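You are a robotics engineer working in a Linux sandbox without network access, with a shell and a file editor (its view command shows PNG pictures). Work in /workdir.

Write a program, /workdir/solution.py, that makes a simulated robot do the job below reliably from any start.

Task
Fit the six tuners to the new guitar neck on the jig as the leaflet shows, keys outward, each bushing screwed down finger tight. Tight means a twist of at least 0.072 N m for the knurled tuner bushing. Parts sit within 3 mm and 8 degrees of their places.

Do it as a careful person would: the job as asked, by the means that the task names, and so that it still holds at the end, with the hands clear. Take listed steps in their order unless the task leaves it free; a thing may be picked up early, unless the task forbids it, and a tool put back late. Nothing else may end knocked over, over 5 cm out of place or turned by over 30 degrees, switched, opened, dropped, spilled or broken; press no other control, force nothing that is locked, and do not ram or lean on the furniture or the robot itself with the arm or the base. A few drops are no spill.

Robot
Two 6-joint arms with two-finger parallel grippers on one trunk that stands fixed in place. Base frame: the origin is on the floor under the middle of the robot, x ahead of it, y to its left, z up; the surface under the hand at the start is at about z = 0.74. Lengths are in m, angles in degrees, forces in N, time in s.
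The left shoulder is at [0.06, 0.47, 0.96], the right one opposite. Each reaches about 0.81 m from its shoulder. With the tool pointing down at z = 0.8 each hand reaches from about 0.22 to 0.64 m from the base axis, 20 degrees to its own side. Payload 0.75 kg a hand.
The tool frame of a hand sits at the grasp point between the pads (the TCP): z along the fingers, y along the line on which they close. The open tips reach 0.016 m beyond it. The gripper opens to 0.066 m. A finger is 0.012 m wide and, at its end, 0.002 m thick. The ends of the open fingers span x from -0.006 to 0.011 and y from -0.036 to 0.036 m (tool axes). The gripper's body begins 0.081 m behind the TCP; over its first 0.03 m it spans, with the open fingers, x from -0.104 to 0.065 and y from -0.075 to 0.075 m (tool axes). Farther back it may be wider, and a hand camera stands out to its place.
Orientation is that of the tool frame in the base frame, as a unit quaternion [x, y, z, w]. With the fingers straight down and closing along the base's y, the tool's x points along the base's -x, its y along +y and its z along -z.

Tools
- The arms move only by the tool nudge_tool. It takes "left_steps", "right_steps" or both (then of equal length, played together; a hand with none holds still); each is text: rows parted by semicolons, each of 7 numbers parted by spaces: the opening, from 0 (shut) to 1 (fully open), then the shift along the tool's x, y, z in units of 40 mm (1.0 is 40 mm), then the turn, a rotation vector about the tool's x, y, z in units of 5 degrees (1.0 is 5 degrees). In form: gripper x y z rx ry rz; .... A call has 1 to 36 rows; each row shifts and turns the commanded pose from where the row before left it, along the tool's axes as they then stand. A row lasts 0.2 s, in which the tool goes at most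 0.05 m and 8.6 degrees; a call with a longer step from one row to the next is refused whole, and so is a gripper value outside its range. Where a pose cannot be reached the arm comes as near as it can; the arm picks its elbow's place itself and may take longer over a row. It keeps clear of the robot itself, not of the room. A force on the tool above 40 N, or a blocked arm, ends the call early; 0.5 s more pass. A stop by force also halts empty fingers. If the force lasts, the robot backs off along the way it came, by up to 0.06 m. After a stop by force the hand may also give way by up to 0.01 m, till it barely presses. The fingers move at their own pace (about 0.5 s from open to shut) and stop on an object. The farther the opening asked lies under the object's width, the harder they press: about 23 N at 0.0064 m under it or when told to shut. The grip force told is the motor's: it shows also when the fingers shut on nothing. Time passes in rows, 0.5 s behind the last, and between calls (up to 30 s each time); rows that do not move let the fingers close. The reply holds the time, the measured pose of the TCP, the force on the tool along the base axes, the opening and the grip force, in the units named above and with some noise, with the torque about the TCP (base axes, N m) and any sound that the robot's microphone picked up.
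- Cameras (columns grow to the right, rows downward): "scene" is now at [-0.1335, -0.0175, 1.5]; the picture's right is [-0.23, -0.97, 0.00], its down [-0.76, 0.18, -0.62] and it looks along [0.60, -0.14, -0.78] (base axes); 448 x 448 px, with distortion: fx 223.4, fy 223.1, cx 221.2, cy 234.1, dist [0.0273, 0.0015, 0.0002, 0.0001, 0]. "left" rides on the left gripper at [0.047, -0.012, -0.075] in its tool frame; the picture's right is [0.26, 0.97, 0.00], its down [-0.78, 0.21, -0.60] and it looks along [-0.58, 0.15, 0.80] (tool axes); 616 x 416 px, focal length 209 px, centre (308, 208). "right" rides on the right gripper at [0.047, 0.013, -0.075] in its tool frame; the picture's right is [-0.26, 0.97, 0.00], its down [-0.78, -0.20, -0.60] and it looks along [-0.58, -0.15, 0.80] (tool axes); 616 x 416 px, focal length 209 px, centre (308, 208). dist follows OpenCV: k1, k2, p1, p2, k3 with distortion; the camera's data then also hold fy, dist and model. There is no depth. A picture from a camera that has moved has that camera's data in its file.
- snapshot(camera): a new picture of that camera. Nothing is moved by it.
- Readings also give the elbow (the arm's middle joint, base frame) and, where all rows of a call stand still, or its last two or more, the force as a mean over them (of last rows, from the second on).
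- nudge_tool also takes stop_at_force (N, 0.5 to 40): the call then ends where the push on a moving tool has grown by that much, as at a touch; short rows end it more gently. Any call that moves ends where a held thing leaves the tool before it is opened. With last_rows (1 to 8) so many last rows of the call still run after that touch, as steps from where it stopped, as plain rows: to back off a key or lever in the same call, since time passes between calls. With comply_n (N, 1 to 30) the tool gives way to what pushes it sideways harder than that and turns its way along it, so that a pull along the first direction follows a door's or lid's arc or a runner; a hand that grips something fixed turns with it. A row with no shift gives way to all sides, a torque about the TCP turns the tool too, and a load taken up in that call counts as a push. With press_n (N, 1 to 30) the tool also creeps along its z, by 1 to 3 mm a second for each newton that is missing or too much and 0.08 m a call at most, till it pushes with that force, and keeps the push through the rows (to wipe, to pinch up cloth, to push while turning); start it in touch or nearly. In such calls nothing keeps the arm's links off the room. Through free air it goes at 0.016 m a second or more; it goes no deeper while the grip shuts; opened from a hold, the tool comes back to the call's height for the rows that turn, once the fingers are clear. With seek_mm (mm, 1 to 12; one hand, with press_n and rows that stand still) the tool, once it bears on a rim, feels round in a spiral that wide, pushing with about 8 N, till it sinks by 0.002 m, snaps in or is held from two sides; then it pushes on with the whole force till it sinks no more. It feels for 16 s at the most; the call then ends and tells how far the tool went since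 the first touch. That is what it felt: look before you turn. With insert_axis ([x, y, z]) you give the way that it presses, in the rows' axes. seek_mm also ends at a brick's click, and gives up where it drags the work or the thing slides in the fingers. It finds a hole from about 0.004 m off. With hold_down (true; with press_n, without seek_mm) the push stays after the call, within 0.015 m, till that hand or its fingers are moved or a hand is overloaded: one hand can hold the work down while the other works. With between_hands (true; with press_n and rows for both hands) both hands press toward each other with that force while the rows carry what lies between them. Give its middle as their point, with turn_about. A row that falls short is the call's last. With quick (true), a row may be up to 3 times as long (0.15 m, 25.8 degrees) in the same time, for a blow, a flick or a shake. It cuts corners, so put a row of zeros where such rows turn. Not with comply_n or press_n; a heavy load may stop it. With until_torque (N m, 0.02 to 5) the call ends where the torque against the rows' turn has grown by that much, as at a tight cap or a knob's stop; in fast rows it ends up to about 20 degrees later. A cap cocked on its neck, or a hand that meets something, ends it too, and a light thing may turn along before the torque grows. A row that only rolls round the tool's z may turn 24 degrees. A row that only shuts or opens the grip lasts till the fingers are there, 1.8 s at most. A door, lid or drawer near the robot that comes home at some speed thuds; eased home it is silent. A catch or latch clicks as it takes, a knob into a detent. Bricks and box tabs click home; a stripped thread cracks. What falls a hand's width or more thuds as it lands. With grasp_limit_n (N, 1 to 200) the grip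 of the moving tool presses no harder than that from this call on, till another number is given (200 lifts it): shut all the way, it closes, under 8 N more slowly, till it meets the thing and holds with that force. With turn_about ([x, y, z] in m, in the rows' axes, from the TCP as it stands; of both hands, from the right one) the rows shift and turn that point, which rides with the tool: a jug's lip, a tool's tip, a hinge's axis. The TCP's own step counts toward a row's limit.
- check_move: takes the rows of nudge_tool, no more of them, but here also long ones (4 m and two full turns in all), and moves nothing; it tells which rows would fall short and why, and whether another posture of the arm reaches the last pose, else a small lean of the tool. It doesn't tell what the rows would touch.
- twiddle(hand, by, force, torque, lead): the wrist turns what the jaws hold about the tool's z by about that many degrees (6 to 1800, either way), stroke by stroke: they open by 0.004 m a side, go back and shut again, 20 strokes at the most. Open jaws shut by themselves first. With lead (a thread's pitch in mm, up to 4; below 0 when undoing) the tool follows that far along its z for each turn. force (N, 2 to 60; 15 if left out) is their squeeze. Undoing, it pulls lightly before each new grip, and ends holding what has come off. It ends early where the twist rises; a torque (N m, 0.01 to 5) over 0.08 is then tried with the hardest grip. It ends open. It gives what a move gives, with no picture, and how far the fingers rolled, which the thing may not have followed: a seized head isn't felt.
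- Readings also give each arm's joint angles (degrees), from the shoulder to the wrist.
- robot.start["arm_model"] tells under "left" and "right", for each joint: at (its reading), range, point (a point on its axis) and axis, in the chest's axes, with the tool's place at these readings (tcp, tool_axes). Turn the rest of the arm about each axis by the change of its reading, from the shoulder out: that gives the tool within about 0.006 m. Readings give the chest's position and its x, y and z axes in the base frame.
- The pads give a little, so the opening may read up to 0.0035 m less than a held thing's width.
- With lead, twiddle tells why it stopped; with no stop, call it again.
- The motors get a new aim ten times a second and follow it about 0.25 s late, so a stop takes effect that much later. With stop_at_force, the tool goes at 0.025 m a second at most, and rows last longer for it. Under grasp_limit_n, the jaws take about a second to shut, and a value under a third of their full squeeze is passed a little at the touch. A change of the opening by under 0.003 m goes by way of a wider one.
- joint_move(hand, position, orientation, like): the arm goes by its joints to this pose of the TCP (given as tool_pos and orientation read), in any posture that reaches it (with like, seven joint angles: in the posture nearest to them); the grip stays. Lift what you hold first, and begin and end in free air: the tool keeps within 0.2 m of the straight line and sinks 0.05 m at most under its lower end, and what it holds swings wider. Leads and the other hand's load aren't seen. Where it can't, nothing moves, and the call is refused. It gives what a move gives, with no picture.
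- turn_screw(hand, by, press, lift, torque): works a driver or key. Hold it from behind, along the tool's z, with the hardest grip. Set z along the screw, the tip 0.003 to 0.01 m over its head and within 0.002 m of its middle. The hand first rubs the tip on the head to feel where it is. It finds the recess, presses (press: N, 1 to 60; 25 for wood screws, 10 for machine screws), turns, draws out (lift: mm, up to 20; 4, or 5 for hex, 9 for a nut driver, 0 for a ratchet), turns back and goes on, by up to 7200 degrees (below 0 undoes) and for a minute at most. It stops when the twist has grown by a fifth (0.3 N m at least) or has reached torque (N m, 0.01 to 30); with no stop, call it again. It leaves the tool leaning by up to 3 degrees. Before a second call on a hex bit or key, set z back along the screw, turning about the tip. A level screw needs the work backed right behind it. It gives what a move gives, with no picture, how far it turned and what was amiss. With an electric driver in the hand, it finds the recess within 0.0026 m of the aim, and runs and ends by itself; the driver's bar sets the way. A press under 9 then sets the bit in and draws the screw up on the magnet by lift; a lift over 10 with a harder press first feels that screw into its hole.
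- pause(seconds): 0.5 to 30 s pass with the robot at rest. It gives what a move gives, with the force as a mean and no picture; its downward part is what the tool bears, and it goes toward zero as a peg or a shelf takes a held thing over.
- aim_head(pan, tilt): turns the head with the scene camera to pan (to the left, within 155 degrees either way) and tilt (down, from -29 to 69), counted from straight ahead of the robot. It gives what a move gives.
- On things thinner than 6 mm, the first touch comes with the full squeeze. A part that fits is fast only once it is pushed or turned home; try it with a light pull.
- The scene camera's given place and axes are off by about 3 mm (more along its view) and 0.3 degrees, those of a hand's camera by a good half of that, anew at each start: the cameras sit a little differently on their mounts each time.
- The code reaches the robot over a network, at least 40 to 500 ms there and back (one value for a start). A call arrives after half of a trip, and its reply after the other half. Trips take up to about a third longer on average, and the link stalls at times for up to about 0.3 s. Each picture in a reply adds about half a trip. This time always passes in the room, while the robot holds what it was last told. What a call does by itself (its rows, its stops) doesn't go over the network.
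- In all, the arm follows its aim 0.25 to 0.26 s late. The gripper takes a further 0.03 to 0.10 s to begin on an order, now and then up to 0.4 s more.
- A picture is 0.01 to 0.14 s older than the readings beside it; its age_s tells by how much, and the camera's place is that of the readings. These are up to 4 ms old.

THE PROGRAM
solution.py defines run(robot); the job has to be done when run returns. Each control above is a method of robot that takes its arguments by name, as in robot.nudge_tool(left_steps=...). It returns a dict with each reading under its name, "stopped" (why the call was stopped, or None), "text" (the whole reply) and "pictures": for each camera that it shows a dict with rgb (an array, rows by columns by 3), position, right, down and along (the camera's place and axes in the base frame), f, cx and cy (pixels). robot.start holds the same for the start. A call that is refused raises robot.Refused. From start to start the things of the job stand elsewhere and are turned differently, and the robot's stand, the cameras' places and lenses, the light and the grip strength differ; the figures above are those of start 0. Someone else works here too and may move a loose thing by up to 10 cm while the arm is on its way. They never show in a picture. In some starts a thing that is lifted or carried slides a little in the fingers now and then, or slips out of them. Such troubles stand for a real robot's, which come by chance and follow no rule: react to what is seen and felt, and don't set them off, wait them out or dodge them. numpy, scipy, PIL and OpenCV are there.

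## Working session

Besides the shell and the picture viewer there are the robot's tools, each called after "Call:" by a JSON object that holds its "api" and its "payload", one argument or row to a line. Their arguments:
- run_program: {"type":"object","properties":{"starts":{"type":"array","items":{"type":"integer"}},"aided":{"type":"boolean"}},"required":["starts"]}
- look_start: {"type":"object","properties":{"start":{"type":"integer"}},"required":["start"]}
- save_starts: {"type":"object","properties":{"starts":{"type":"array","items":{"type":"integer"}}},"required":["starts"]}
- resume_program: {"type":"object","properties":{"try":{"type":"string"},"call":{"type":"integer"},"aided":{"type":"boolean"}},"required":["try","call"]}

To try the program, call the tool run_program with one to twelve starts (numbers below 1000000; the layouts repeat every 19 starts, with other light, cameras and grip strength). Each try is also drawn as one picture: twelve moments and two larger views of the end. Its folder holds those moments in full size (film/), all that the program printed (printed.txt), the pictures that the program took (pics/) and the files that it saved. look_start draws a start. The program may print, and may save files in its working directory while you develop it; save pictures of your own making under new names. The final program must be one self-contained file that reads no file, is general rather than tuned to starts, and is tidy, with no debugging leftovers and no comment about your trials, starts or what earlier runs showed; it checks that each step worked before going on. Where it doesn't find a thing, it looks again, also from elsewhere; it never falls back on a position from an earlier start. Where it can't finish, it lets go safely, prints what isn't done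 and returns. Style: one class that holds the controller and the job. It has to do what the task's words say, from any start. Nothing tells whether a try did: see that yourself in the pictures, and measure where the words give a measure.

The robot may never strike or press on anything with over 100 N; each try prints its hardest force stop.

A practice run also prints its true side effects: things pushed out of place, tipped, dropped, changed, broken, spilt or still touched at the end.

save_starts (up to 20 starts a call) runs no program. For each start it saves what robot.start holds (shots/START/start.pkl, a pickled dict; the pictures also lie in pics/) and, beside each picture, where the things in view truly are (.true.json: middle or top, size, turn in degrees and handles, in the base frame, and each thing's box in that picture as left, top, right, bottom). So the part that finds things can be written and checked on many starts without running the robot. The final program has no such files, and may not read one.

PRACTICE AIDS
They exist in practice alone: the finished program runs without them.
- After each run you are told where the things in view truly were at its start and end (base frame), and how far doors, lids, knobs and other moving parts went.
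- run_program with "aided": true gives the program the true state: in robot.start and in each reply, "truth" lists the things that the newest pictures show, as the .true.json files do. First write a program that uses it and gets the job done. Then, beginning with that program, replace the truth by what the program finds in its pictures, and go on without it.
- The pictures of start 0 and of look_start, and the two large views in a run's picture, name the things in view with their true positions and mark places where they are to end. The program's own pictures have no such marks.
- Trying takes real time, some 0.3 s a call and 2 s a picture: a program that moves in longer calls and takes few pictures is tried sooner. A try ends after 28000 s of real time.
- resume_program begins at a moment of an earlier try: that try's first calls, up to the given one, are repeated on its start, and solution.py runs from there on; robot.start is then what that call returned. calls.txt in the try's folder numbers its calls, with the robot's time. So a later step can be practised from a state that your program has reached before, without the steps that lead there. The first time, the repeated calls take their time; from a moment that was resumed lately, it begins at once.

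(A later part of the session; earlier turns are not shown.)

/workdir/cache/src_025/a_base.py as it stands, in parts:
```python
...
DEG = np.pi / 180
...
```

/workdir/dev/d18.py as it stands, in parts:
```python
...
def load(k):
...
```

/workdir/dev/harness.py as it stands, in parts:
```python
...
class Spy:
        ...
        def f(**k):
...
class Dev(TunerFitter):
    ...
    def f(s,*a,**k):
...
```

```bash
cd /workdir; grep -n "SQUEEZE" src/*.py; for r in runs/02[23]_*; do if grep -q CAL $r/log.txt; then echo $r; grep "CAL" $r/log.txt | awk '{printf "%s/%s/%.0f:%d,%d(%.2f) ", $5,$6,$7,$8,$9,$10} END {print ""}'; fi; done; grep "seated bushing\|screw_down" runs/025_start110/log.txt | sed 's/  */ /g' | cut -c1-150 | head -70
```

```text
src/d_sense.py:28:SQUEEZE, FIRM_TOUCH = 24, 18
src/h_job.py:488:                    opening=0, grasp_limit_n=SQUEEZE)
runs/022_start57
12/10/9:-51,86(0.02) 12/10/9:-51,86(0.06) 12/10/9:-51,86(0.01) 12/15/14:-51,86(0.04) 12/15/12:-51,86(0.01) 12/21/23:-51,86(0.14) 12/21/23:-51,86(0.13) 12/200/23:-52,86(0.10) 12/200/22:-52,86(0.10) 12/200/23:-52,86(0.09) 48/10/9:-44,86(0.27) 48/10/10:-44,86(0.26) 48/10/8:-44,86(0.27) 48/15/13:-44,86(0.27) 48/15/14:-45,86(0.25) 48/21/23:-54,86(0.32) 48/21/23:-55,86(0.44) 48/200/23:-56,86(0.32) 48/200/23:-56,86(0.40) 48/200/23:-56,86(0.36) 
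runs/022_start61
22/10/10:137,90(0.07) 22/10/8:137,90(0.04) 22/10/9:137,90(0.04) 22/15/16:137,90(0.09) 22/15/16:137,90(0.07) 22/21/18:137,90(0.07) 22/21/18:137,90(0.10) 22/200/33:136,90(0.17) 22/200/33:136,90(0.19) 22/200/33:135,90(0.17) 48/10/9:136,89(0.29) 48/10/9:136,89(0.28) 48/10/9:136,89(0.28) 48/15/14:136,89(0.32) 48/15/14:136,89(0.22) 48/21/20:136,89(0.21) 48/21/20:136,89(0.19) 48/200/33:135,89(0.21) 48/200/32:135,89(0.28) 48/200/33:135,89(0.31) 
runs/022_start63
30/10/10:1,89(0.07) 30/10/10:1,89(0.04) 30/10/10:1,89(0.01) 30/15/16:1,89(0.04) 30/15/13:1,89(0.02) 30/21/18:-1,89(0.09) 30/21/19:-2,89(0.11) 30/200/33:-8,89(0.20) 30/200/32:-8,89(0.17) 30/200/33:-9,89(0.21) 48/10/9:9,89(0.18) 48/10/9:7,89(0.17) 48/10/9:6,89(0.16) 48/15/16:3,89(0.28) 48/15/16:1,89(0.27) 48/21/18:1,89(0.16) 48/21/18:0,89(0.21) 48/200/33:-15,89(0.16) 48/200/33:-17,88(0.27) 48/200/33:-20,88(0.32) 
runs/022_start64
0/10/9:-31,87(0.01) 0/10/10:-40,87(-0.01) 0/10/10:-40,87(-0.02) 0/15/13:-44,87(0.15) 0/15/13:-45,87(0.14) 0/21/19:-49,87(0.06) 0/21/18:-50,87(0.11) 0/200/33:-56,87(0.20) 0/200/33:-57,87(0.18) 0/200/33:-57,87(0.16) 48/10/8:-30,89(0.25) 48/10/7:-35,89(0.20) 48/10/8:-40,89(0.22) 48/15/13:-47,89(0.28) 48/15/14:-48,89(0.28) 48/21/20:-60,89(0.25) 48/21/18:-60,89(0.25) 48/200/33:-73,89(0.30) 48/200/32:-74,89(0.31) 48/200/33:-74,89(0.30) 
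runs/022_start65
12/10/8:-72,87(0.05) 12/10/8:-72,87(0.08) 12/10/8:-72,87(0.05) 12/15/13:-72,87(0.04) 12/15/13:-72,87(0.08) 12/21/16:-72,87(0.06) 12/21/16:-72,87(0.05) 12/200/29:-74,87(0.13) 12/200/29:-74,86(0.09) 12/200/29:-75,86(0.12) 48/10/8:-74,87(0.24) 48/10/9:-74,87(0.22) 48/10/9:-74,87(0.23) 48/15/14:-74,87(0.23) 48/15/14:-74,87(0.28) 48/21/17:-74,87(0.32) 48/21/17:-74,86(0.33) 48/200/29:-74,86(0.32) 48/200/29:-74,86(0.30) 48/200/29:-74,86(0.35) 
runs/022_start67
0/10/8:22,90(0.04) 0/10/9:16,90(0.05) 0/10/9:16,90(0.09) 0/15/15:9,90(0.04) 0/15/14:8,90(0.07) 0/21/21:3,90(0.17) 0/21/20:3,89(0.13) 0/200/28:-1,89(0.17) 0/200/28:-2,89(0.14) 0/200/28:-2,89(0.19) 48/10/8:32,90(0.34) 48/10/7:14,90(0.27) 48/10/8:12,90(0.28) 48/15/14:6,89(0.31) 48/15/17:5,89(0.27) 48/21/18:0,89(0.29) 48/21/22:-8,89(0.34) 48/200/28:-19,89(0.37) 48/200/28:-20,89(0.38) 48/200/28:-20,89(0.47) 
runs/022_start69
22/10/8:155,88(0.03) 22/10/9:143,88(0.06) 22/10/9:142,88(-0.02) 22/15/14:139,88(0.04) 22/15/13:138,88(0.08) 22/21/17:136,88(0.06) 22/21/18:135,88(0.05) 22/200/24:133,88(0.08) 22/200/24:132,87(0.16) 22/200/24:132,87(0.13) 48/10/10:165,88(0.10) 48/10/8:145,88(0.25) 48/10/10:144,88(0.16) 48/15/14:138,88(0.13) 48/15/14:134,88(0.12) 48/21/18:134,88(0.15) 48/21/18:133,88(0.12) 48/200/24:129,88(0.24) 48/200/24:129,88(0.26) 48/200/24:129,88(0.22) 
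runs/022_start70
0/10/10:-67,89(-0.04) 0/10/10:-67,89(0.04) 0/10/9:-67,89(-0.03) 0/15/15:-67,89(0.05) 0/15/15:-67,89(0.13) 0/21/20:-67,89(0.07) 0/21/20:-69,89(0.08) 0/200/20:-69,89(0.10) 0/200/20:-69,89(0.12) 0/200/20:-69,89(0.10) 48/10/9:-69,89(0.32) 48/10/8:-69,89(0.33) 48/10/10:-69,89(0.25) 48/15/14:-69,88(0.27) 48/15/14:-69,88(0.31) 48/21/20:-69,88(0.28) 48/21/20:-69,88(0.25) 48/200/20:-69,88(0.26) 48/200/20:-69,88(0.26) 48/200/20:-70,88(0.30) 
runs/022_start72
0/10/9:-30,89(-0.01) 0/10/8:-30,89(0.04) 0/10/9:-30,89(-0.01) 0/15/12:-30,89(0.10) 0/15/12:-30,89(0.03) 0/21/18:-31,89(0.07) 0/21/18:-31,89(0.09) 0/200/33:-31,89(0.15) 0/200/33:-31,89(0.20) 0/200/33:-32,89(0.20) 48/10/9:-31,89(0.25) 48/10/9:-31,89(0.24) 48/10/10:-31,89(0.31) 48/15/14:-31,88(0.24) 48/15/14:-31,88(0.29) 48/21/20:-31,88(0.31) 48/21/20:-31,88(0.26) 48/200/33:-32,88(0.32) 48/200/33:-32,88(0.35) 48/200/33:-32,88(0.39) 
runs/022_start73
22/10/8:-48,88(0.06) 22/10/8:-49,88(0.01) 22/10/8:-49,88(-0.01) 22/15/15:-49,88(0.08) 22/15/15:-49,88(0.06) 22/21/20:-50,88(0.10) 22/21/20:-50,88(0.13) 22/200/27:-53,88(0.13) 22/200/27:-57,88(0.11) 22/200/27:-58,88(0.11) 48/10/8:-25,91(0.20) 48/10/10:-38,91(0.17) 48/10/8:-38,90(0.25) 48/15/16:-43,90(0.25) 
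runs/022_start74
12/10/9:172,87(0.04) 12/10/8:172,87(0.06) 12/10/8:172,87(0.07) 12/15/12:172,87(0.07) 12/15/13:172,87(0.04) 12/21/18:172,87(0.11) 12/21/17:172,87(0.06) 12/200/33:172,87(0.15) 12/200/33:171,87(0.17) 12/200/32:171,87(0.14) 48/10/9:172,87(0.20) 48/10/8:172,87(0.22) 48/10/9:172,87(0.22) 48/15/16:172,87(0.31) 48/15/13:172,87(0.26) 48/21/18:172,87(0.33) 48/21/17:171,87(0.21) 48/200/33:171,87(0.29) 48/200/33:170,87(0.27) 48/200/34:159,87(0.23) 
 397 761 1019 seated bushing@[568 -18 786]/0 view110 -> [568 -18 782]/180 fit 0.87 (-0.3 0.4 3.0 | 0.2 -0.0 0.0) truth [0.569, -0.018, 0.789] yaw 18.0
 397 761 1019 screw_down bushing@[568 -18 786]/0
 399 764 1022 seated bushing@[568 -18 786]/0 view111 -> [568 -18 782]/180 fit 0.84 (-0.4 0.4 2.9 | 0.2 0.1 -0.0) truth [0.569, -0.018, 0.789] yaw 18.0
 423 816 1107 seated bushing@[568 -18 786]/0 view112 -> [568 -19 781]/180 fit 0.85 (0.0 -0.0 2.0 | 0.0 0.0 -0.0) truth [0.569, -0.018, 0.789] yaw 44.0
 447 869 1221 seated bushing@[568 -18 786]/0 view113 -> [568 -19 780]/180 fit 0.85 (-0.1 0.3 1.4 | 0.1 -0.2 0.0) truth [0.569, -0.018, 0.788] yaw 60.0
 471 922 1332 seated bushing@[568 -18 786]/0 view114 -> [567 -19 780]/179 fit 0.80 (-0.5 0.3 1.0 | 0.1 -0.5 0.0) truth [0.569, -0.018, 0.787] yaw 90.0
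 495 967 1417 seated bushing@[568 -18 786]/0 view115 -> [567 -19 779]/179 fit 0.90 (0.2 0.3 0.4 | 0.2 -0.5 0.0) truth [0.568, -0.018, 0.786] yaw -2.0 
 529 1010 1471 seated bushing@[566 -62 785]/0 view122 -> [567 -61 782]/180 fit 0.90 (-0.2 -0.4 3.6 | 0.2 -0.0 0.0) truth [0.568, -0.06, 0.789] yaw -14
 529 1010 1471 screw_down bushing@[566 -62 785]/0
 531 1012 1474 seated bushing@[566 -62 785]/0 view123 -> [567 -61 782]/180 fit 0.84 (-0.3 -0.2 3.1 | 0.2 0.3 -0.0) truth [0.568, -0.06, 0.789] yaw -14
 552 1063 1553 seated bushing@[566 -62 785]/0 view124 -> [567 -61 781]/180 fit 0.83 (-0.1 0.3 2.3 | -0.2 0.1 -0.0) truth [0.568, -0.06, 0.788] yaw -16
 576 1120 1669 seated bushing@[566 -62 785]/0 view125 -> [567 -61 780]/180 fit 0.80 (0.0 0.2 1.0 | -0.2 -0.1 0.0) truth [0.568, -0.06, 0.787] yaw 114.
 600 1174 1782 seated bushing@[566 -62 785]/0 view126 -> [567 -61 779]/180 fit 0.77 (0.1 0.2 0.7 | 0.1 -0.3 0.0) truth [0.568, -0.06, 0.786] yaw -178.
 612 1194 1820 seated bushing@[566 -62 785]/0 view127 -> [567 -61 779]/179 fit 0.88 (0.0 0.2 0.6 | 0.1 -0.4 0.0) truth [0.568, -0.06, 0.786] yaw -179.
 636 1227 1861 seated bushing@[ 567 -103 786]/0 view132 -> [ 567 -103 783]/180 fit 0.88 (0.0 0.4 3.8 | 0.2 -0.1 0.0) truth [0.568, -0.102, 0.789] yaw 
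 636 1227 1861 screw_down bushing@[ 567 -103 786]/0
 638 1229 1864 seated bushing@[ 567 -103 786]/0 view133 -> [ 567 -103 782]/180 fit 0.87 (0.4 0.5 3.0 | 0.1 0.4 -0.0) truth [0.568, -0.102, 0.789] yaw 
 656 1279 1953 seated bushing@[ 567 -103 786]/0 view134 -> [ 567 -103 780]/180 fit 0.84 (0.6 0.4 1.7 | -0.2 0.0 -0.0) truth [0.568, -0.102, 0.788] yaw
 674 1330 2091 seated bushing@[ 567 -103 786]/0 view135 -> [ 567 -103 779]/180 fit 0.81 (0.4 0.7 0.6 | -0.4 0.1 -0.0) truth [0.568, -0.102, 0.787] yaw
 698 1381 2210 seated bushing@[ 567 -103 786]/0 view136 -> [ 567 -103 779]/180 fit 0.82 (0.2 0.5 0.6 | 0.1 -0.1 0.0) truth [0.568, -0.102, 0.786] yaw 
 704 1390 2224 seated bushing@[ 567 -103 786]/0 view137 -> [ 567 -103 779]/180 fit 0.84 (0.3 0.5 0.6 | 0.0 -0.2 0.0) truth [0.568, -0.102, 0.786] yaw 
 727 1424 2261 seated bushing@[519 -19 786]/1 view142 -> [519 -20 781]/180 fit 0.85 (0.8 -0.5 2.2 | 0.1 0.1 -0.0) truth [0.519, -0.018, 0.789] yaw -16
 727 1424 2262 screw_down bushing@[519 -19 786]/1
 730 1435 2271 seated bushing@[519 -19 786]/1 view143 -> [518 -21 783]/180 fit 0.85 (-0.7 -0.1 3.9 | 0.2 -0.3 0.0) truth [0.519, -0.018, 0.789] yaw -1
 748 1482 2362 seated bushing@[519 -19 786]/1 view144 -> [518 -20 782]/179 fit 0.88 (-0.5 0.2 2.9 | -0.1 -0.5 0.0) truth [0.52, -0.018, 0.788] yaw 173
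 766 1529 2459 seated bushing@[519 -19 786]/1 view145 -> [519 -20 780]/180 fit 0.88 (-0.2 0.2 1.6 | 0.0 -0.3 0.0) truth [0.52, -0.018, 0.787] yaw 149.
 790 1584 2602 seated bushing@[519 -19 786]/1 view146 -> [519 -20 780]/179 fit 0.92 (0.0 0.1 0.7 | 0.3 -0.5 0.0) truth [0.52, -0.018, 0.786] yaw 178.0
 802 1606 2643 seated bushing@[519 -19 786]/1 view147 -> [519 -20 779]/179 fit 0.93 (0.3 0.2 0.5 | 0.2 -0.4 0.0) truth [0.52, -0.018, 0.786] yaw 177.0
 841 1661 2727 seated bushing@[521 -62 784]/0 view156 -> [519 -62 782]/180 fit 0.86 (0.4 -0.2 3.3 | -0.0 -0.1 0.0) truth [0.52, -0.06, 0.789] yaw -65.
 841 1661 2727 screw_down bushing@[521 -62 784]/0
 844 1672 2736 seated bushing@[521 -62 784]/0 view157 -> [518 -62 783]/180 fit 0.92 (-0.5 -0.5 4.1 | 0.2 -0.3 0.0) truth [0.52, -0.06, 0.789] yaw -65.
 862 1724 2840 seated bushing@[521 -62 784]/0 view158 -> [518 -61 782]/179 fit 0.88 (-0.3 0.2 2.8 | -0.1 -0.6 0.0) truth [0.52, -0.06, 0.788] yaw -161
 880 1774 2963 seated bushing@[521 -62 784]/0 view159 -> [518 -61 780]/179 fit 0.90 (-0.4 0.2 1.7 | -0.1 -0.5 0.0) truth [0.52, -0.06, 0.787] yaw 100.
 904 1826 3064 seated bushing@[521 -62 784]/0 view160 -> [518 -62 780]/179 fit 0.92 (-0.3 0.2 1.1 | 0.2 -0.5 0.0) truth [0.519, -0.06, 0.786] yaw -85.
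 910 1835 3079 seated bushing@[521 -62 784]/0 view161 -> [518 -62 780]/179 fit 0.90 (-0.1 0.2 0.9 | 0.2 -0.5 0.0) truth [0.519, -0.06, 0.786] yaw -85.
 944 1897 3160 seated bushing@[ 520 -104 785]/1 view170 -> [ 519 -104 782]/180 fit 0.88 (0.3 0.1 2.8 | 0.1 -0.0 0.0) truth [0.519, -0.102, 0.789] yaw 
 944 1897 3161 screw_down bushing@[ 520 -104 785]/1
 947 1908 3170 seated bushing@[ 520 -104 785]/1 view171 -> [ 518 -104 783]/180 fit 0.95 (-0.7 -0.0 4.6 | 0.0 -0.2 0.0) truth [0.519, -0.102, 0.789] ya
 962 1953 3264 seated bushing@[ 520 -104 785]/1 view172 -> [ 517 -103 782]/180 fit 0.94 (-0.7 0.6 3.7 | -0.1 -0.2 0.0) truth [0.519, -0.102, 0.788] ya
 977 2000 3371 seated bushing@[ 520 -104 785]/1 view173 -> [ 517 -103 781]/180 fit 0.94 (-0.7 0.6 2.6 | -0.2 -0.3 0.0) truth [0.519, -0.102, 0.787] ya
 992 2047 3468 seated bushing@[ 520 -104 785]/1 view174 -> [ 517 -103 780]/180 fit 0.93 (-0.5 0.3 1.8 | -0.1 -0.4 0.0) truth [0.519, -0.102, 0.786] ya
1016 2097 3555 seated bushing@[ 520 -104 785]/1 view175 -> [ 517 -103 781]/180 fit 0.95 (-0.6 0.2 1.8 | 0.0 -0.2 0.0) truth [0.518, -0.102, 0.786] yaw
1040 2147 3646 seated bushing@[ 520 -104 785]/1 view176 -> [ 516 -103 780]/180 fit 0.97 (-0.6 0.2 1.7 | 0.1 -0.2 0.0) truth [0.518, -0.102, 0.786] yaw
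1064 2192 3724 seated bushing@[ 520 -104 785]/1 view177 -> [ 516 -103 781]/180 fit 0.97 (-0.7 0.2 1.9 | -0.0 -0.2 0.0) truth [0.518, -0.102, 0.786] ya
1088 2241 3810 seated bushing@[ 520 -104 785]/1 view178 -> [ 516 -103 781]/180 fit 0.95 (-0.6 0.1 1.9 | -0.1 -0.3 0.0) truth [0.517, -0.102, 0.786] ya
1112 2289 3887 seated bushing@[ 520 -104 785]/1 view179 -> [ 515 -103 781]/180 fit 0.95 (-0.8 0.3 2.1 | 0.1 -0.1 0.0) truth [0.517, -0.102, 0.786] yaw
1136 2337 3967 seated bushing@[ 520 -104 785]/1 view180 -> [ 515 -103 781]/180 fit 0.96 (-0.7 0.1 1.9 | 0.0 -0.2 0.0) truth [0.517, -0.102, 0.786] yaw
1160 2383 4050 seated bushing@[ 520 -104 785]/1 view181 -> [ 515 -103 781]/180 fit 0.95 (-0.7 0.2 2.1 | 0.0 -0.3 0.0) truth [0.516, -0.102, 0.786] yaw
1184 2433 4143 seated bushing@[ 520 -104 785]/1 view182 -> [ 515 -103 781]/180 fit 0.92 (-0.8 0.2 2.1 | 0.0 -0.3 0.0) truth [0.516, -0.102, 0.786] yaw
1208 2479 4232 seated bushing@[ 520 -104 785]/1 view183 -> [ 515 -103 781]/180 fit 0.95 (-0.8 0.2 2.2 | -0.0 -0.3 0.0) truth [0.516, -0.102, 0.786] ya
1232 2527 4329 seated bushing@[ 520 -104 785]/1 view184 -> [ 514 -103 780]/180 fit 0.95 (-0.6 0.2 1.8 | -0.0 -0.3 0.0) truth [0.516, -0.102, 0.786] ya
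1234 2534 4336 seated bushing@[519 -19 786]/1 view185 -> [514 -21 783]/179 fit 0.86 (0.6 -1.2 3.9 | 0.5 0.1 0.0) truth [0.514, -0.018, 0.786] yaw 178.
1234 2534 4336 seated bushing@[ 567 -103 786]/0 view185 -> [ 561 -102 784]/180 fit 0.77 (-0.6 1.0 5.1 | 0.0 0.2 -0.0) truth [0.564, -0.101, 0.786] yaw
1234 2534 4336 seated bushing@[566 -62 785]/0 view185 -> [560 -62 787]/179 fit 0.77 (-1.3 -1.1 7.8 | 0.6 -0.5 0.0) truth [0.563, -0.059, 0.786] yaw -1
1234 2534 4336 seated bushing@[568 -18 786]/0 view185 -> [561 -19 780]/180 fit 0.93 (-0.0 -0.2 1.5 | 0.3 -0.1 -0.0) truth [0.563, -0.017, 0.786] yaw -
1234 2534 4336 seated bushing@[521 -62 784]/0 view185 -> [514 -61 781]/180 fit 0.72 (0.4 0.1 2.3 | -0.3 0.0 -0.0) truth [0.515, -0.06, 0.786] yaw -84.
1234 2534 4336 seated bushing@[ 520 -104 785]/1 view185 -> [ 515 -102 785]/180 fit 0.76 (1.1 1.1 6.8 | -0.2 0.2 -0.0) truth [0.516, -0.102, 0.786] yaw
```

```bash
cd /workdir/dev; cat > t32.py <<'E'
import sys,re,glob,pickle,numpy as np
from util import *
rows=[]
for run in sorted(sum((glob.glob('/workdir/runs/%s_*'%a) for a in sys.argv[1:]),[])):
    cur=None; V=pickle.load(open(run+'/views.pkl','rb'))['views']
    for l in open(run+'/log.txt'):
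        if ' screw_down ' in l: cur=dict(run=run[-8:],y=[],tq=[],f=[],lean=None,deg=[],V=V,c0=int(l.split()[0])); rows.append(cur)
        elif 'CHECKPOINT' in l:
            if cur: cur['c1']=int(l.split()[0])
            cur=None
        elif cur is not None:
            m=re.search(r'(\d+) deg, lean (\d+)',l)
            if m: cur['lean']=int(m.group(2)); cur['arc']=int(m.group(1))
            m=re.search(r'seated.*truth (\[.*?\]) yaw (\S+) tilt',l)
            if m and not cur['y']: cur['y'].append(float(m.group(2))); cur['p']=np.array(eval(m.group(1)))
            m=re.search(r'stroke (\w+) -> +deg (\S+) tq (\S+) w \S+/(\d+).*yaw (\S+) z',l)
            if m and m.group(5)!='None': cur['y'].append(float(m.group(5))); cur['tq'].append(float(m.group(3))); cur['f'].append(float(m.group(4))); cur['hand']=m.group(1); cur['deg'].append(float(m.group(2)))
def yaws(r,name,a,b,tol):
    out=[]
    for v in r['V']:
        if a<=v['call']<=b:
            for t in v['truth'] or []:
                if t['name']==name and np.hypot(*(np.array(t['centre'])-r['p'])[:2])<tol and t['centre'][2]<.7895: out.append(t['yaw'])
    return out
N=[]
for r in sorted(rows,key=lambda r:r['lean'] or 0):
    if len(r['y'])<5 or 'c1' not in r: continue
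    d=(-np.diff(r['y'])+20)%360-20; tot=d.sum()
    ty=yaws(r,'machine head tuner',r['c0'],r['c0']+25,.022); te=yaws(r,'machine head tuner',r['c1']-1,r['c1']+30,.022); tf=yaws(r,'machine head tuner',r['c1']-1,9999,.022)
    bf=yaws(r,'knurled tuner bushing',r['c1']-1,9999,.012)
    if ty and te:
        net=tot-(ty[0]-te[0])-1080; fin=net+((r['y'][-1]-bf[-1]+180)%360-180)-(te[0]-tf[-1]); N.append((r['lean'],net,fin))
        if net<15 or fin<15: print(r['run'],r['hand'][0],r['lean'],'total',tot,'tuner',ty[0],te[0],'net',net,'final',fin,'f %.0f'%np.mean(r['f']),d[-7:].astype(int))
N=np.array(N)
for l in np.unique(N[:,0]): print(l,np.sort(N[N[:,0]==l,1]).astype(int))
E
python t32.py 025 024
```

```text
_start83 r 12 total 1095.0 tuner -89.0 -93.0 net 11.0 final 11.0 f 20 [97 16  9  1  1  0  0]
_start83 r 22 total 1089.0 tuner -90.0 -93.0 net 6.0 final 5.0 f 19 [69 10  2  0  1  0  0]
_start83 r 22 total 1089.0 tuner 90.0 87.0 net 6.0 final 6.0 f 19 [69  8  1  0  2  0  0]
_start91 r 22 total 1097.0 tuner 90.0 87.0 net 14.0 final 14.0 f 20 [69 18  1  1  1  0  0]
start103 r 22 total 1096.0 tuner 89.0 87.0 net 14.0 final 14.0 f 19 [70  9  1  1  1  0  1]
start113 l 22 total 1096.0 tuner 90.0 87.0 net 13.0 final 12.0 f 20 [70 20  1  1  0  0  1]
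start113 l 22 total 1097.0 tuner 90.0 86.0 net 13.0 final 14.0 f 20 [7 0 0 0 1 0 0]
_start83 r 30 total 1095.0 tuner -89.0 -93.0 net 11.0 final 10.0 f 20 [77 15  0  1  0  0  1]
_start88 l 30 total 1094.0 tuner 90.0 88.0 net 12.0 final 12.0 f 23 [76 15  1  1  0  0  0]
_start89 r 30 total 1096.0 tuner 90.0 87.0 net 13.0 final 13.0 f 19 [77 15  0  3  0  0  0]
_start93 r 30 total 1095.0 tuner 90.0 88.0 net 13.0 final 13.0 f 23 [75 11  0  1  1  2  0]
start105 r 30 total 1098.0 tuner -90.0 -94.0 net 14.0 final 14.0 f 23 [76 17  1  1  0  1  0]
start106 l 30 total 1098.0 tuner 92.0 87.0 net 13.0 final 13.0 f 22 [70 18  2  1  1  0  1]
start108 r 30 total 1097.0 tuner 90.0 87.0 net 14.0 final 14.0 f 19 [69 21  2  1  1  0  0]
_start88 l 37 total 1096.0 tuner -90.0 -91.0 net 15.0 final 14.0 f 23 [62 24 19  2  0  1  0]
_start88 l 37 total 1096.0 tuner -90.0 -93.0 net 13.0 final 13.0 f 23 [64 27  4  1  1  1  0]
_start88 r 37 total 1097.0 tuner 89.0 86.0 net 14.0 final 14.0 f 23 [73 10  4  3  0  0  1]
_start90 l 37 total 1095.0 tuner 90.0 87.0 net 12.0 final 11.0 f 19 [69 21  0  1  1  1  1]
_start91 r 37 total 1090.0 tuner -90.0 -92.0 net 8.0 final 9.0 f 20 [41 27 28 11  0  1  0]
_start91 r 37 total 1098.0 tuner 90.0 86.0 net 14.0 final 14.0 f 20 [73 23  2  3  0  1  0]
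_start93 r 37 total 1093.0 tuner -90.0 -91.0 net 12.0 final 12.0 f 23 [63 17  4  2  0  0  0]
_start93 l 37 total 1096.0 tuner 89.0 86.0 net 13.0 final 14.0 f 23 [76 14  2  0  1  2  0]
start106 l 37 total 1098.0 tuner -90.0 -93.0 net 15.0 final 14.0 f 22 [77 19  0  2  1  1  0]
start108 r 37 total 1097.0 tuner -90.0 -94.0 net 13.0 final 13.0 f 20 [64 26  5  1  0  1  0]
start111 r 37 total 1096.0 tuner 91.0 88.0 net 13.0 final 13.0 f 20 [69 19  3  1  2  0  0]
start113 l 37 total 1097.0 tuner -90.0 -93.0 net 14.0 final 14.0 f 20 [64 26  4  2  0  1  0]
_start80 l 43 total 1091.0 tuner 90.0 88.0 net 9.0 final 9.0 f 19 [63 19  4  1  0  2  0]
_start80 r 43 total 1092.0 tuner 90.0 89.0 net 11.0 final 11.0 f 19 [27 28  6  5  0  0  0]
_start82 r 43 total 1096.0 tuner -89.0 -92.0 net 13.0 final 13.0 f 20 [48 24  4  0  3  0  2]
_start82 r 43 total 1093.0 tuner 90.0 88.0 net 11.0 final 11.0 f 20 [57 27  4  1  0  0  0]
_start85 l 43 total 1093.0 tuner -90.0 -91.0 net 12.0 final 11.0 f 22 [77 12  1  1  1  0  1]
_start90 l 43 total 1091.0 tuner -90.0 -92.0 net 9.0 final 9.0 f 20 [55 27  2  1  0  0  0]
_start90 l 43 total 1096.0 tuner 90.0 87.0 net 13.0 final 13.0 f 20 [63 22  4  1  0  1  1]
_start92 r 43 total 1097.0 tuner -90.0 -93.0 net 14.0 final 14.0 f 20 [54 21 23  7  1  0  0]
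_start92 l 43 total 1097.0 tuner 90.0 87.0 net 14.0 final 14.0 f 20 [62 23  9  2  2  2  2]
start104 l 43 total 1097.0 tuner -90.0 -93.0 net 14.0 final 14.0 f 25 [74 16  0  2  0  1  0]
start106 r 43 total 1094.0 tuner -91.0 -92.0 net 13.0 final 14.0 f 22 [38 27 26  0  2  2  0]
start111 r 43 total 1094.0 tuner -89.0 -92.0 net 11.0 final 11.0 f 19 [56 25  5  0  1  0  3]
start111 l 43 total 1096.0 tuner 90.0 88.0 net 14.0 final 13.0 f 20 [63 22  4  2  2  2  0]
start111 r 43 total 1095.0 tuner 90.0 87.0 net 12.0 final 12.0 f 19 [64 28  3  1  1  1  0]
_start96 r 43 total 1096.0 tuner -90.0 -92.0 net 14.0 final 14.0 f 20 [23 18  0  0  4  1  0]
_start99 l 43 total 1094.0 tuner 90.0 88.0 net 12.0 final 12.0 f 20 [74 22  5  1  2  1  1]
_start99 r 43 total 1097.0 tuner 90.0 88.0 net 15.0 final 14.0 f 20 [27  4  1  3  3  0  1]
_start80 l 48 total 1089.0 tuner -91.0 -90.0 net 10.0 final 9.0 f 20 [43 25 27  5  2  1  0]
_start80 l 48 total 1092.0 tuner -91.0 -91.0 net 12.0 final 12.0 f 20 [15  6  1  1  1  0  2]
_start80 r 48 total 1089.0 tuner -91.0 -92.0 net 8.0 final 8.0 f 20 [49 25 24  4  1  3  1]
_start82 l 48 total 1096.0 tuner -90.0 -92.0 net 14.0 final 13.0 f 20 [27 17 10  3  1  0  1]
_start82 r 48 total 1093.0 tuner -89.0 -91.0 net 11.0 final 10.0 f 19 [27 23 20  2  1  1  0]
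_start90 l 48 total 1094.0 tuner -91.0 -93.0 net 12.0 final 12.0 f 20 [39 27 25  6  5  0  1]
_start90 r 48 total 1096.0 tuner -91.0 -93.0 net 14.0 final 13.0 f 19 [28 26 16  1  0  0  1]
_start92 l 48 total 1091.0 tuner -91.0 -92.0 net 10.0 final 9.0 f 20 [28 27 24  1  0  1  0]
start111 r 48 total 1095.0 tuner -91.0 -92.0 net 14.0 final 14.0 f 20 [15 14  1  0  0  0  1]
_start99 l 48 total 1092.0 tuner -91.0 -93.0 net 10.0 final 11.0 f 20 [48 25 19  3  1  0  0]
_start99 r 48 total 1092.0 tuner -90.0 -92.0 net 10.0 final 10.0 f 20 [60 22 18  2  0  1  0]
0.0 [15 21]
12.0 [11 21]
22.0 [ 6  6 13 13 14 14 15 15 15 16 16 16 16 17 17 18 27]
30.0 [11 12 13 13 13 14 14 15 16 16 16 16 16 17 20 20 21 21 21 23 23 24 25]
37.0 [ 8 12 12 13 13 13 13 14 14 14 15 15 15 15 15 16 16 17 17 17 17 17 17 17 17 17 17 18 18 19 19 19 19 20 20 20 20 21 21 22 22 22 23 23 23 24 24 24 26 26 27 27 27 27 27 28 29 29]
43.0 [ 9  9 11 11 11 12 12 12 13 13 13 14 14 14 14 14 15 16 16 18 19 19 20 22 23 23]
48.0 [ 8 10 10 10 10 11 12 12 14 14 14 16 17 20]
```

```bash
cd /workdir/dev; grep -il "crack" ../runs/*/log.txt ../runs/*/printed.txt 2>/dev/null | head; grep -h "  !" ../runs/025_*/log.txt | sed 's/^ *[0-9]* *[0-9]* *[0-9]* *//' | cut -c1-120 | sort | uniq -c | sort -rn | head; grep -n "def slack" -A16 ../src/a_base.py; cat > t33.py <<'E'
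import sys,re,glob,pickle,numpy as np
from util import *
from scipy.spatial.transform import Rotation as Rot
def strokes(*tags):
    rows=[]
    for run in sorted(sum((glob.glob('/workdir/runs/%s_*'%a) for a in tags),[])):
        cur=None; R={c:(k,r) for c,n,k,r in pickle.load(open(run+'/views.pkl','rb'))['replies']}
        for l in open(run+'/log.txt'):
            if ' screw_down ' in l: cur=dict(run=run.split('start')[-1],y=[],tz=[],f=[],lean=None,deg=[],c0=int(l.split()[0]),rep=[]); rows.append(cur)
            elif 'CHECKPOINT' in l: cur=None
            elif cur is not None:
                m=re.search(r'(\d+) deg, lean (\d+)',l)
                if m: cur['lean']=int(m.group(2)); cur['arc']=int(m.group(1))
                m=re.search(r'seated.*truth (\[.*?\]) yaw (\S+) tilt',l)
                if m and not cur['y']: cur['y'].append(float(m.group(2)))
                m=re.search(r'stroke (\w+) -> +deg (\S+) tq (\S+) w \S+/(\d+).*yaw (\S+) z',l)
                if m and m.group(5)!='None':
                    h=m.group(1); k,r=R[int(l.split()[0])]; z=Rot.from_quat(r[h+'_orientation']).as_matrix()[:,2]
                    cur['y'].append(float(m.group(5))); cur['tz'].append(-z@r[h+'_ft_torque']); cur['f'].append(float(m.group(4))); cur['hand']=h; cur['deg'].append(float(m.group(2))); cur['rep'].append(r)
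    out=[]
    for r in rows:
        if len(r['y'])<6: continue
        r['d']=d=(-np.diff(r['y'])+20)%360-20; r['tot']=tot=np.cumsum(d); r['tz']=np.array(r['tz']); r['slip']=(d<np.array(r['deg'])-8)&(tot>1080); r['free']=tot<1070; out.append(r)
    return out
if __name__=='__main__':
    rows=strokes(*sys.argv[1:])
    for key in ('lean','run'):
        for v in sorted({r[key] for r in rows}):
            S=[r for r in rows if r[key]==v]; s=np.concatenate([(r['tz'][r['slip']]-r['tz'][r['free']].mean())/np.cos(r['lean']*DEG) for r in S]); f=np.concatenate([r['tz'][r['free']] for r in S])
            print(key,v,'n',len(s),'free %.3f sd %.3f  slip-free/cos %.3f +- %.3f'%(f.mean(),f.std(),s.mean(),s.std()/len(s)**.5),'over',[int(r['tot'][-1]-1080) for r in S][:6] if key=='run' else '%.1f'%np.mean([r['tot'][-1]-1080 for r in S]),'f %.0f'%np.mean([np.mean(r['f']) for r in S]),[r['lean'] for r in S] if key=='run' else '')
E
python t33.py 024 025
```

```text
      1 ! nudge_tool stopped in row 5 (right hand): the held thing left the tool; the commanded pose is now the measured one
236:def slack(hand, joints):
237-    """How far the joints sag from their command, and by how much more or less friction holds them."""
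238-    torques = weight_torques(hand, joints)
239-    return (np.array([0, 0.34 + 0.077 * torques[1], 0.45, 0, 0.53 * torques[4], 0]) * DEG,
240-            np.array([0.15, 0.5 + 0.031 * torques[1], 0.4, 0.15, 0.18, 0.15]) * DEG)
241-
242-
243-def read_joints(reply, hand):
244-    """The joint angles of a reply, sharpened by its finer reading of the tool's position."""
245-    joints = np.radians(reply[hand + "_joint angles"])[[0, 1, 3, 4, 5, 6]] * JOINT_SIGNS[hand]
246-    rates = jacobian(hand, joints)[:3]
247-    miss = reply[hand + "_tool_pos"] - forward(hand, joints)[0][:3, 3]
248-    return joints + rates.T @ np.linalg.solve(rates @ rates.T + 0.02 * np.eye(3), miss)
249-
250-
251-# The errors of an arm: five terms for each joint's reading, then small steps of the base,
252-# the links and the flange, a part that holds only near one posture, and the camera's mount.
lean 0 n 92 free 0.046 sd 0.030  slip-free/cos 0.046 +- 0.004 over 21.0 f 20 
lean 12 n 12 free -0.024 sd 0.040  slip-free/cos 0.033 +- 0.006 over 19.5 f 21 
lean 22 n 166 free -0.035 sd 0.033  slip-free/cos 0.055 +- 0.002 over 18.1 f 21 
lean 30 n 132 free -0.049 sd 0.038  slip-free/cos 0.021 +- 0.003 over 20.6 f 22 
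lean 37 n 307 free -0.073 sd 0.040  slip-free/cos 0.020 +- 0.003 over 21.9 f 21 
lean 43 n 135 free -0.083 sd 0.041  slip-free/cos 0.017 +- 0.004 over 17.2 f 21 
lean 48 n 67 free -0.080 sd 0.044  slip-free/cos 0.019 +- 0.009 over 13.9 f 20 
run 100 n 33 free -0.052 sd 0.036  slip-free/cos 0.006 +- 0.009 over [22, 22, 26, 20, 24, 20] f 20 [37, 37, 37, 37, 30, 22]
run 103 n 34 free -0.066 sd 0.050  slip-free/cos 0.031 +- 0.008 over [30, 22, 23, 30, 27, 16] f 20 [37, 37, 37, 37, 30, 22]
run 104 n 36 free -0.081 sd 0.046  slip-free/cos 0.035 +- 0.009 over [27, 17, 26, 17, 20, 19] f 25 [37, 43, 43, 30, 37, 37]
run 105 n 34 free -0.050 sd 0.036  slip-free/cos 0.005 +- 0.007 over [27, 18, 27, 19, 21, 24] f 23 [37, 30, 30, 30, 22, 12]
run 106 n 32 free -0.067 sd 0.040  slip-free/cos 0.026 +- 0.008 over [18, 26, 14, 21, 18, 28] f 22 [37, 43, 43, 22, 30, 37]
run 108 n 32 free -0.069 sd 0.051  slip-free/cos 0.012 +- 0.008 over [21, 17, 18, 19, 17, 19] f 19 [37, 37, 37, 37, 30, 22]
run 110 n 99 free -0.071 sd 0.045  slip-free/cos 0.051 +- 0.004 over [20, 30, 23, 21, 20, 29] f 20 [37, 37, 37, 37, 30, 22]
run 111 n 31 free -0.067 sd 0.053  slip-free/cos -0.004 +- 0.009 over [20, 15, 14, 16, 15, 16] f 20 [48, 48, 43, 43, 43, 37]
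run 113 n 32 free -0.041 sd 0.036  slip-free/cos 0.024 +- 0.006 over [23, 30, 17, 16, 17, 18] f 20 [30, 37, 37, 22, 22, 37]
run 76 n 31 free -0.064 sd 0.045  slip-free/cos 0.028 +- 0.009 over [30, 21, 28, 31, 18, 19] f 26 [37, 37, 37, 37, 30, 22]
run 79 n 32 free -0.050 sd 0.031  slip-free/cos 0.041 +- 0.006 over [24, 19, 27, 20, 25, 21] f 24 [37, 37, 30, 37, 30, 22]
run 80 n 30 free -0.088 sd 0.038  slip-free/cos 0.030 +- 0.010 over [9, 12, 9, 11, 12, 21] f 20 [48, 48, 48, 43, 43, 37]
run 82 n 30 free -0.072 sd 0.034  slip-free/cos 0.018 +- 0.010 over [16, 13, 16, 19, 13, 18] f 20 [48, 48, 43, 43, 43, 37]
run 83 n 116 free -0.031 sd 0.054  slip-free/cos 0.044 +- 0.004 over [15, 9, 15, 9, 24, 18] f 20 [30, 22, 12, 22, 0, 0]
run 85 n 30 free -0.077 sd 0.046  slip-free/cos 0.030 +- 0.007 over [19, 13, 17, 19, 28] f 22 [37, 43, 43, 30, 37]
run 88 n 32 free -0.070 sd 0.037  slip-free/cos 0.044 +- 0.007 over [16, 16, 22, 18, 14, 17] f 23 [37, 37, 43, 22, 30, 37]
run 89 n 32 free -0.069 sd 0.045  slip-free/cos 0.007 +- 0.008 over [26, 20, 21, 19, 16, 19] f 20 [37, 37, 37, 37, 30, 22]
run 90 n 29 free -0.088 sd 0.029  slip-free/cos 0.034 +- 0.009 over [11, 14, 16, 15, 16, 23] f 20 [43, 48, 48, 37, 43, 43]
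run 91 n 31 free -0.080 sd 0.033  slip-free/cos 0.029 +- 0.009 over [10, 25, 23, 18, 19, 17] f 20 [37, 37, 37, 37, 30, 22]
run 92 n 23 free -0.085 sd 0.040  slip-free/cos 0.029 +- 0.011 over [11, 18, 17, 17, 19] f 20 [48, 48, 43, 43, 43]
run 93 n 36 free -0.073 sd 0.040  slip-free/cos 0.006 +- 0.007 over [24, 21, 13, 16, 25, 15] f 23 [43, 43, 37, 37, 37, 30]
run 96 n 33 free -0.079 sd 0.037  slip-free/cos 0.023 +- 0.007 over [16, 22, 24, 29, 20, 18] f 20 [43, 37, 30, 37, 30, 22]
run 97 n 33 free -0.045 sd 0.032  slip-free/cos 0.039 +- 0.007 over [28, 24, 23, 21, 28, 19] f 24 [37, 37, 30, 37, 30, 22]
run 99 n 30 free -0.085 sd 0.052  slip-free/cos 0.015 +- 0.015 over [12, 18, 12, 14, 17, 21] f 20 [48, 48, 48, 43, 43, 37]
```

```bash
cd /workdir; grep -n "def pinch" -A12 src/b_shapes.py; grep -n "def pad" -A8 src/b_shapes.py; grep -n "def central" -A6 src/*.py; grep -n "def in_rows" -A14 src/*.py; sed -n 250,312p src/b_shapes.py; sed -n 1,60p src/d_sense.py
```

```text
354:def pinch(kind, heading, lean, aside, depth):
355-    """Tool poses in a part's frame that lay a point of the pads on its pinch point."""
356-    return frame(leaning(heading, lean), PINCH_POINT[kind]) @ pad(aside, depth)
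357-
358-
359-def grasp_set(kind):
360-    """Tool poses in a part's frame, as grasps by their turns about the part's axis, and their costs."""
361-    leans = np.array([10, 20, 28, 35, 41, 46, 51, 56, 66, 78, 90, 102, 114, 124, 129, 134, 140, 160])
362-    lean, index, heading = lattice(np.r_[0, leans, -leans] * DEG, range(len(PAD_POINTS[kind])), FULL_CIRCLE).T
363-    aside, depth, costs = np.array(PAD_POINTS[kind])[index.astype(int)].T
364-    poses = pinch(kind, heading, lean, aside, depth)
365-    if kind == "bushing":
366-        return Record(poses=poses.reshape(-1, 24, 4, 4), costs=costs[::24])
349:def pad(aside, depth):
350-    """Tool poses about a point of the pads that lies so far aside of and behind the fingertip."""
351-    return frame(origin=-FINGERTIP - np.stack([aside, 0 * aside, -depth], -1) * MM)
352-
353-
354-def pinch(kind, heading, lean, aside, depth):
355-    """Tool poses in a part's frame that lay a point of the pads on its pinch point."""
356-    return frame(leaning(heading, lean), PINCH_POINT[kind]) @ pad(aside, depth)
357-
src/a_base.py:151:def central(poses, steps):
src/a_base.py-152-    """So many steps from the middle of a row of poses."""
src/a_base.py-153-    return poses[max(len(poses) - steps - 1, 0) // 2:][:steps + 1]
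src/a_base.py-154-
src/a_base.py-155-
src/a_base.py-156-def lattice(*axes):
src/a_base.py-157-    """All combinations of the given values, one to a row."""
src/a_base.py:217:def in_rows(hand, start, goal, pace=1.0):
src/a_base.py-218-    """Postures from one to another, each within a share of a row's limits from the last."""
src/a_base.py-219-    if not np.isfinite(goal - start).all():
src/a_base.py-220-        return [goal]
src/a_base.py-221-    rates = np.array([jacobian(hand, joints) @ (goal - start) for joints in (start, (start + goal) / 2, goal)])
src/a_base.py-222-    shift, swing = np.linalg.norm(rates.reshape(3, 2, 3), axis=2).max(0)
src/a_base.py-223-    return list(np.linspace(start, goal, int(max(shift / 0.046, swing / (8 * DEG)) / pace) + 2)[1:])
src/a_base.py-224-
src/a_base.py-225-
src/a_base.py-226-def weight_torques(hand, joints):
src/a_base.py-227-    """Roughly what the arm's own weight asks of each joint, in N m."""
src/a_base.py-228-    tool, points, axes = forward(hand, joints)
src/a_base.py-229-    centres = [(points[1] + points[2]) / 2, (points[2] + points[3]) / 2, carry(tool, [0, 0, -0.12])]
src/a_base.py-230-    torques = np.zeros(6)
src/a_base.py-231-    for centre, weight, count in zip(centres, (12, 12, 9), (2, 3, 5)):


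MIDDLE = dict(tuner=np.array([13, 0, 8]) * MM, bushing=np.array([0, 0, 9]) * MM)

# Where the fingers pinch each kind of part, and how thick it is there.
PINCH_POINT = dict(tuner=np.array([0, 0, 28 * MM]), bushing=np.array([0, 0, 11.8 * MM]))
PINCH_WIDTH = dict(tuner=4.8 * MM, bushing=14.2 * MM, neck=44.5 * MM)
GRIP_MARGIN = 14 * MM

# Where a part can be held whichever way it lies, and how wide the fingers open for that.
BULK_POINT = dict(tuner=np.array([0, 0, 6 * MM]), bushing=np.array([0, 0, 10 * MM]))
BULK_OPENING = dict(tuner=40 * MM, bushing=28 * MM)

# Points on the pads that can take a part, as far aside of and behind the fingertip, with their costs.
PAD_POINTS = dict(tuner=[(0, 7.5, 0), (2.4, 2.8, 0.6), (-2.4, 2.8, 0.6)],
                  bushing=[(0, 3.6, 0), (2.4, 2.8, 0.3), (-2.4, 2.8, 0.3), (3.8, 1.5, 1.2), (-3.8, 1.5, 1.2)])
NECK_BALANCE, NECK_ENDS = np.array([0, -290, 15]) * MM, np.array([(0, 0, 0), (0, -560, 0)]) * MM

# Each kind of part is fitted to a landmark, at a height in its frame.
SEAT_BASE = dict(tuner=("jig", (0, 0, JIG_TOP)), bushing=("neck", (0, -POCKETS[0][1], HEAD_TOP - SLEEVE_TOP)))
RIM_HEIGHT = dict(tuner=POCKET_WALL * MM, bushing=22.6 * MM)
PLUNGE = dict(tuner=5.5 * MM, bushing=8.5 * MM)
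ENTRY = dict(tuner=1.6 * MM, bushing=3.3 * MM)
CAPTURE = dict(tuner=0.8 * MM, bushing=1.8 * MM)
AIMING_ERROR = dict(tuner=np.array([0.7, 0.55]) * MM, bushing=np.array([1.7, 0.7]) * MM)
AIMING_BIAS = dict(tuner=0, bushing=np.array([0.45, 0]) * MM)
DEPTH_BLUR = dict(tuner=0.8 * MM, bushing=2.5 * MM)
RELEASE_HEIGHT = dict(tuner=0, bushing=7 * MM)
SEAT_SLACK = dict(tuner=2 * MM, bushing=12 * MM)
SEAT_PLAY = dict(tuner=(1, (0.6, 0.6, 1.5), (3, 3, 3)),
                 post=(0, (0.8, 0.8, 0.3), (0, 0, 0)),
                 head=(2, (0.7, 0.7, 3), (0.5, 0.5, 0)))
STOP_ROOM = dict(tuner=36 * MM, bushing=22 * MM)
UNSEEN = dict(tuner=12, bushing=2)
GRAZING = dict(tuner=0, bushing=0.15 / DEG)
AIM = dict(tuner=0.4 * MM, bushing=0.6 * MM)
THREAD_LENGTH, THREAD_TURN, SPARE_TURN = 3 * MM, 1080 * DEG, 150 * DEG

SEARCH_GRID = lattice(np.arange(-0.272, 0.16, 0.0015), np.arange(-0.33, 0.75, 0.0015), [0]).reshape(288, -1, 3)
MAP_CORNER, MAP_SIZE = np.array([0, -0.85]), (1000, 1700)


def cells(points):
    """The cells of the terrain's map that lie under points."""
    indices = np.clip(((points[..., :2] - MAP_CORNER) / MM).astype(np.int32), 0, np.int32(MAP_SIZE) - 1)
    return indices[..., 0], indices[..., 1]


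def clearance(kind, poses, heights):
    """How far a part is over a map of heights, for one pose or many."""
    corners = carry(poses, SHAPES[kind].corners)
    return (corners[..., 2] - heights[cells(corners)]).min(-1)


def misplacement(kind, pose, heights):
    """What it takes off a pose's fit that the part would float or sink into things."""
    return max(abs(clearance(kind, pose, heights)) - 3 * MM, 0) / 0.1


def cores(kind, pose):
    """The middles of the blocks of which a part is made."""
    return carry(pose, [item.corners.mean(0) for item in SHAPES[kind].blocks])



# ---------------------------------------------------------------- the robot and its job

class Mishap(Exception):
    """A step that went wrong."""


class Defeat(Exception):
    """One mishap too many, or no time left."""


def cheapest(choices, complaint):
    """What follows the cost in the cheapest of some choices, if any of them can be had."""
    cost, *choice = min(choices, key=FIRST)
    if not np.isfinite(cost):
        raise Mishap(complaint)
    return choice


SLOTS = dict(left=slice(0, 52), right=slice(52, 104), jig=slice(104, 110), board=slice(110, 116), neck=slice(116, 122))
CLEAR_FIT, GOOD_FIT, PART_FIT, FINGER_FIT = 0.65, 0.42, 0.47, 0.75
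SEAT_FIT = dict(tuner=0.47, post=0.38, head=0.52)
SURE_FIT = dict(tuner=0.53, bushing=0.62)
NEAR = (5, 3, 2, 2)
EASY_ROUTE, REGRASP, SLANT = 3.0, 1.5, 0.7
ARC_STEP, SHORT_STROKE = 7 * DEG, 4
SQUEEZE, FIRM_TOUCH = 24, 18
TIME_LIMIT = 4500
USUAL_PLACES = dict(board=(0.45, 0.2, TABLE), jig=(0.55, -0.2, TABLE), neck=(0.4, 0.1, TABLE + NECK_REST * MM))

# The looks that calibrate the arms: hand, landmark, spot on it, distance and heading.
FIRST_LOOKS = (("right", "jig", (-70, 130), 0.36, 0), ("right", "jig", (0, 215), 0.2, 50),
               ("right", "neck", (0, -230), 0.26, -30), ("right", "board", (-70, -100), 0.24, 70),
               ("left", "board", (0, -60), 0.38, 0), ("left", "jig", (0, 215), 0.24, -50),
               ("left", "board", (90, -10), 0.26, 0), ("left", "board", (0, 90), 0.26, 60),
               ("left", "board", (-100, 20), 0.26, 0), ("left", "board", (-30, -90), 0.26, -70))
FIRST_SPREAD = np.diag(np.r_[ARM_SPREAD, ARM_SPREAD, [0] * 18] ** 2)


class TunerFitter:
    def __init__(self, robot):
        self.robot, self.reply = robot, robot.start
        self.generator = np.random.default_rng(0)
        self.state, self.spread = np.zeros(len(FIRST_SPREAD)), FIRST_SPREAD.copy()
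        self.surfaces = {name: surface_points(SHAPES[name], self.generator) for name in LANDMARKS}
        self.origins, self.parts, self.arms, self.stand, self.search = {}, [], {}, None, None
        self.oriented = self.neck_laid = self.inspected = False
        self.setbacks, self.patience = 0, 40
        for hand in HANDS:
            joints = read_joints(self.reply, hand)
            mount = inverse(forward(hand, joints)[0]) @ make_view(self.reply["pictures"][hand]).pose
            self.arms[hand] = Record(mount=mount, anchor=joints, aim=joints, bias=np.zeros(6), sure=False, arrivals=0,
                                     opening=FULL_OPENING, held=None, parked=False, watching=False)

    # ------------------------------------------------------------ where things truly are

    def joints(self, hand):
        return read_joints(self.reply, hand)
```

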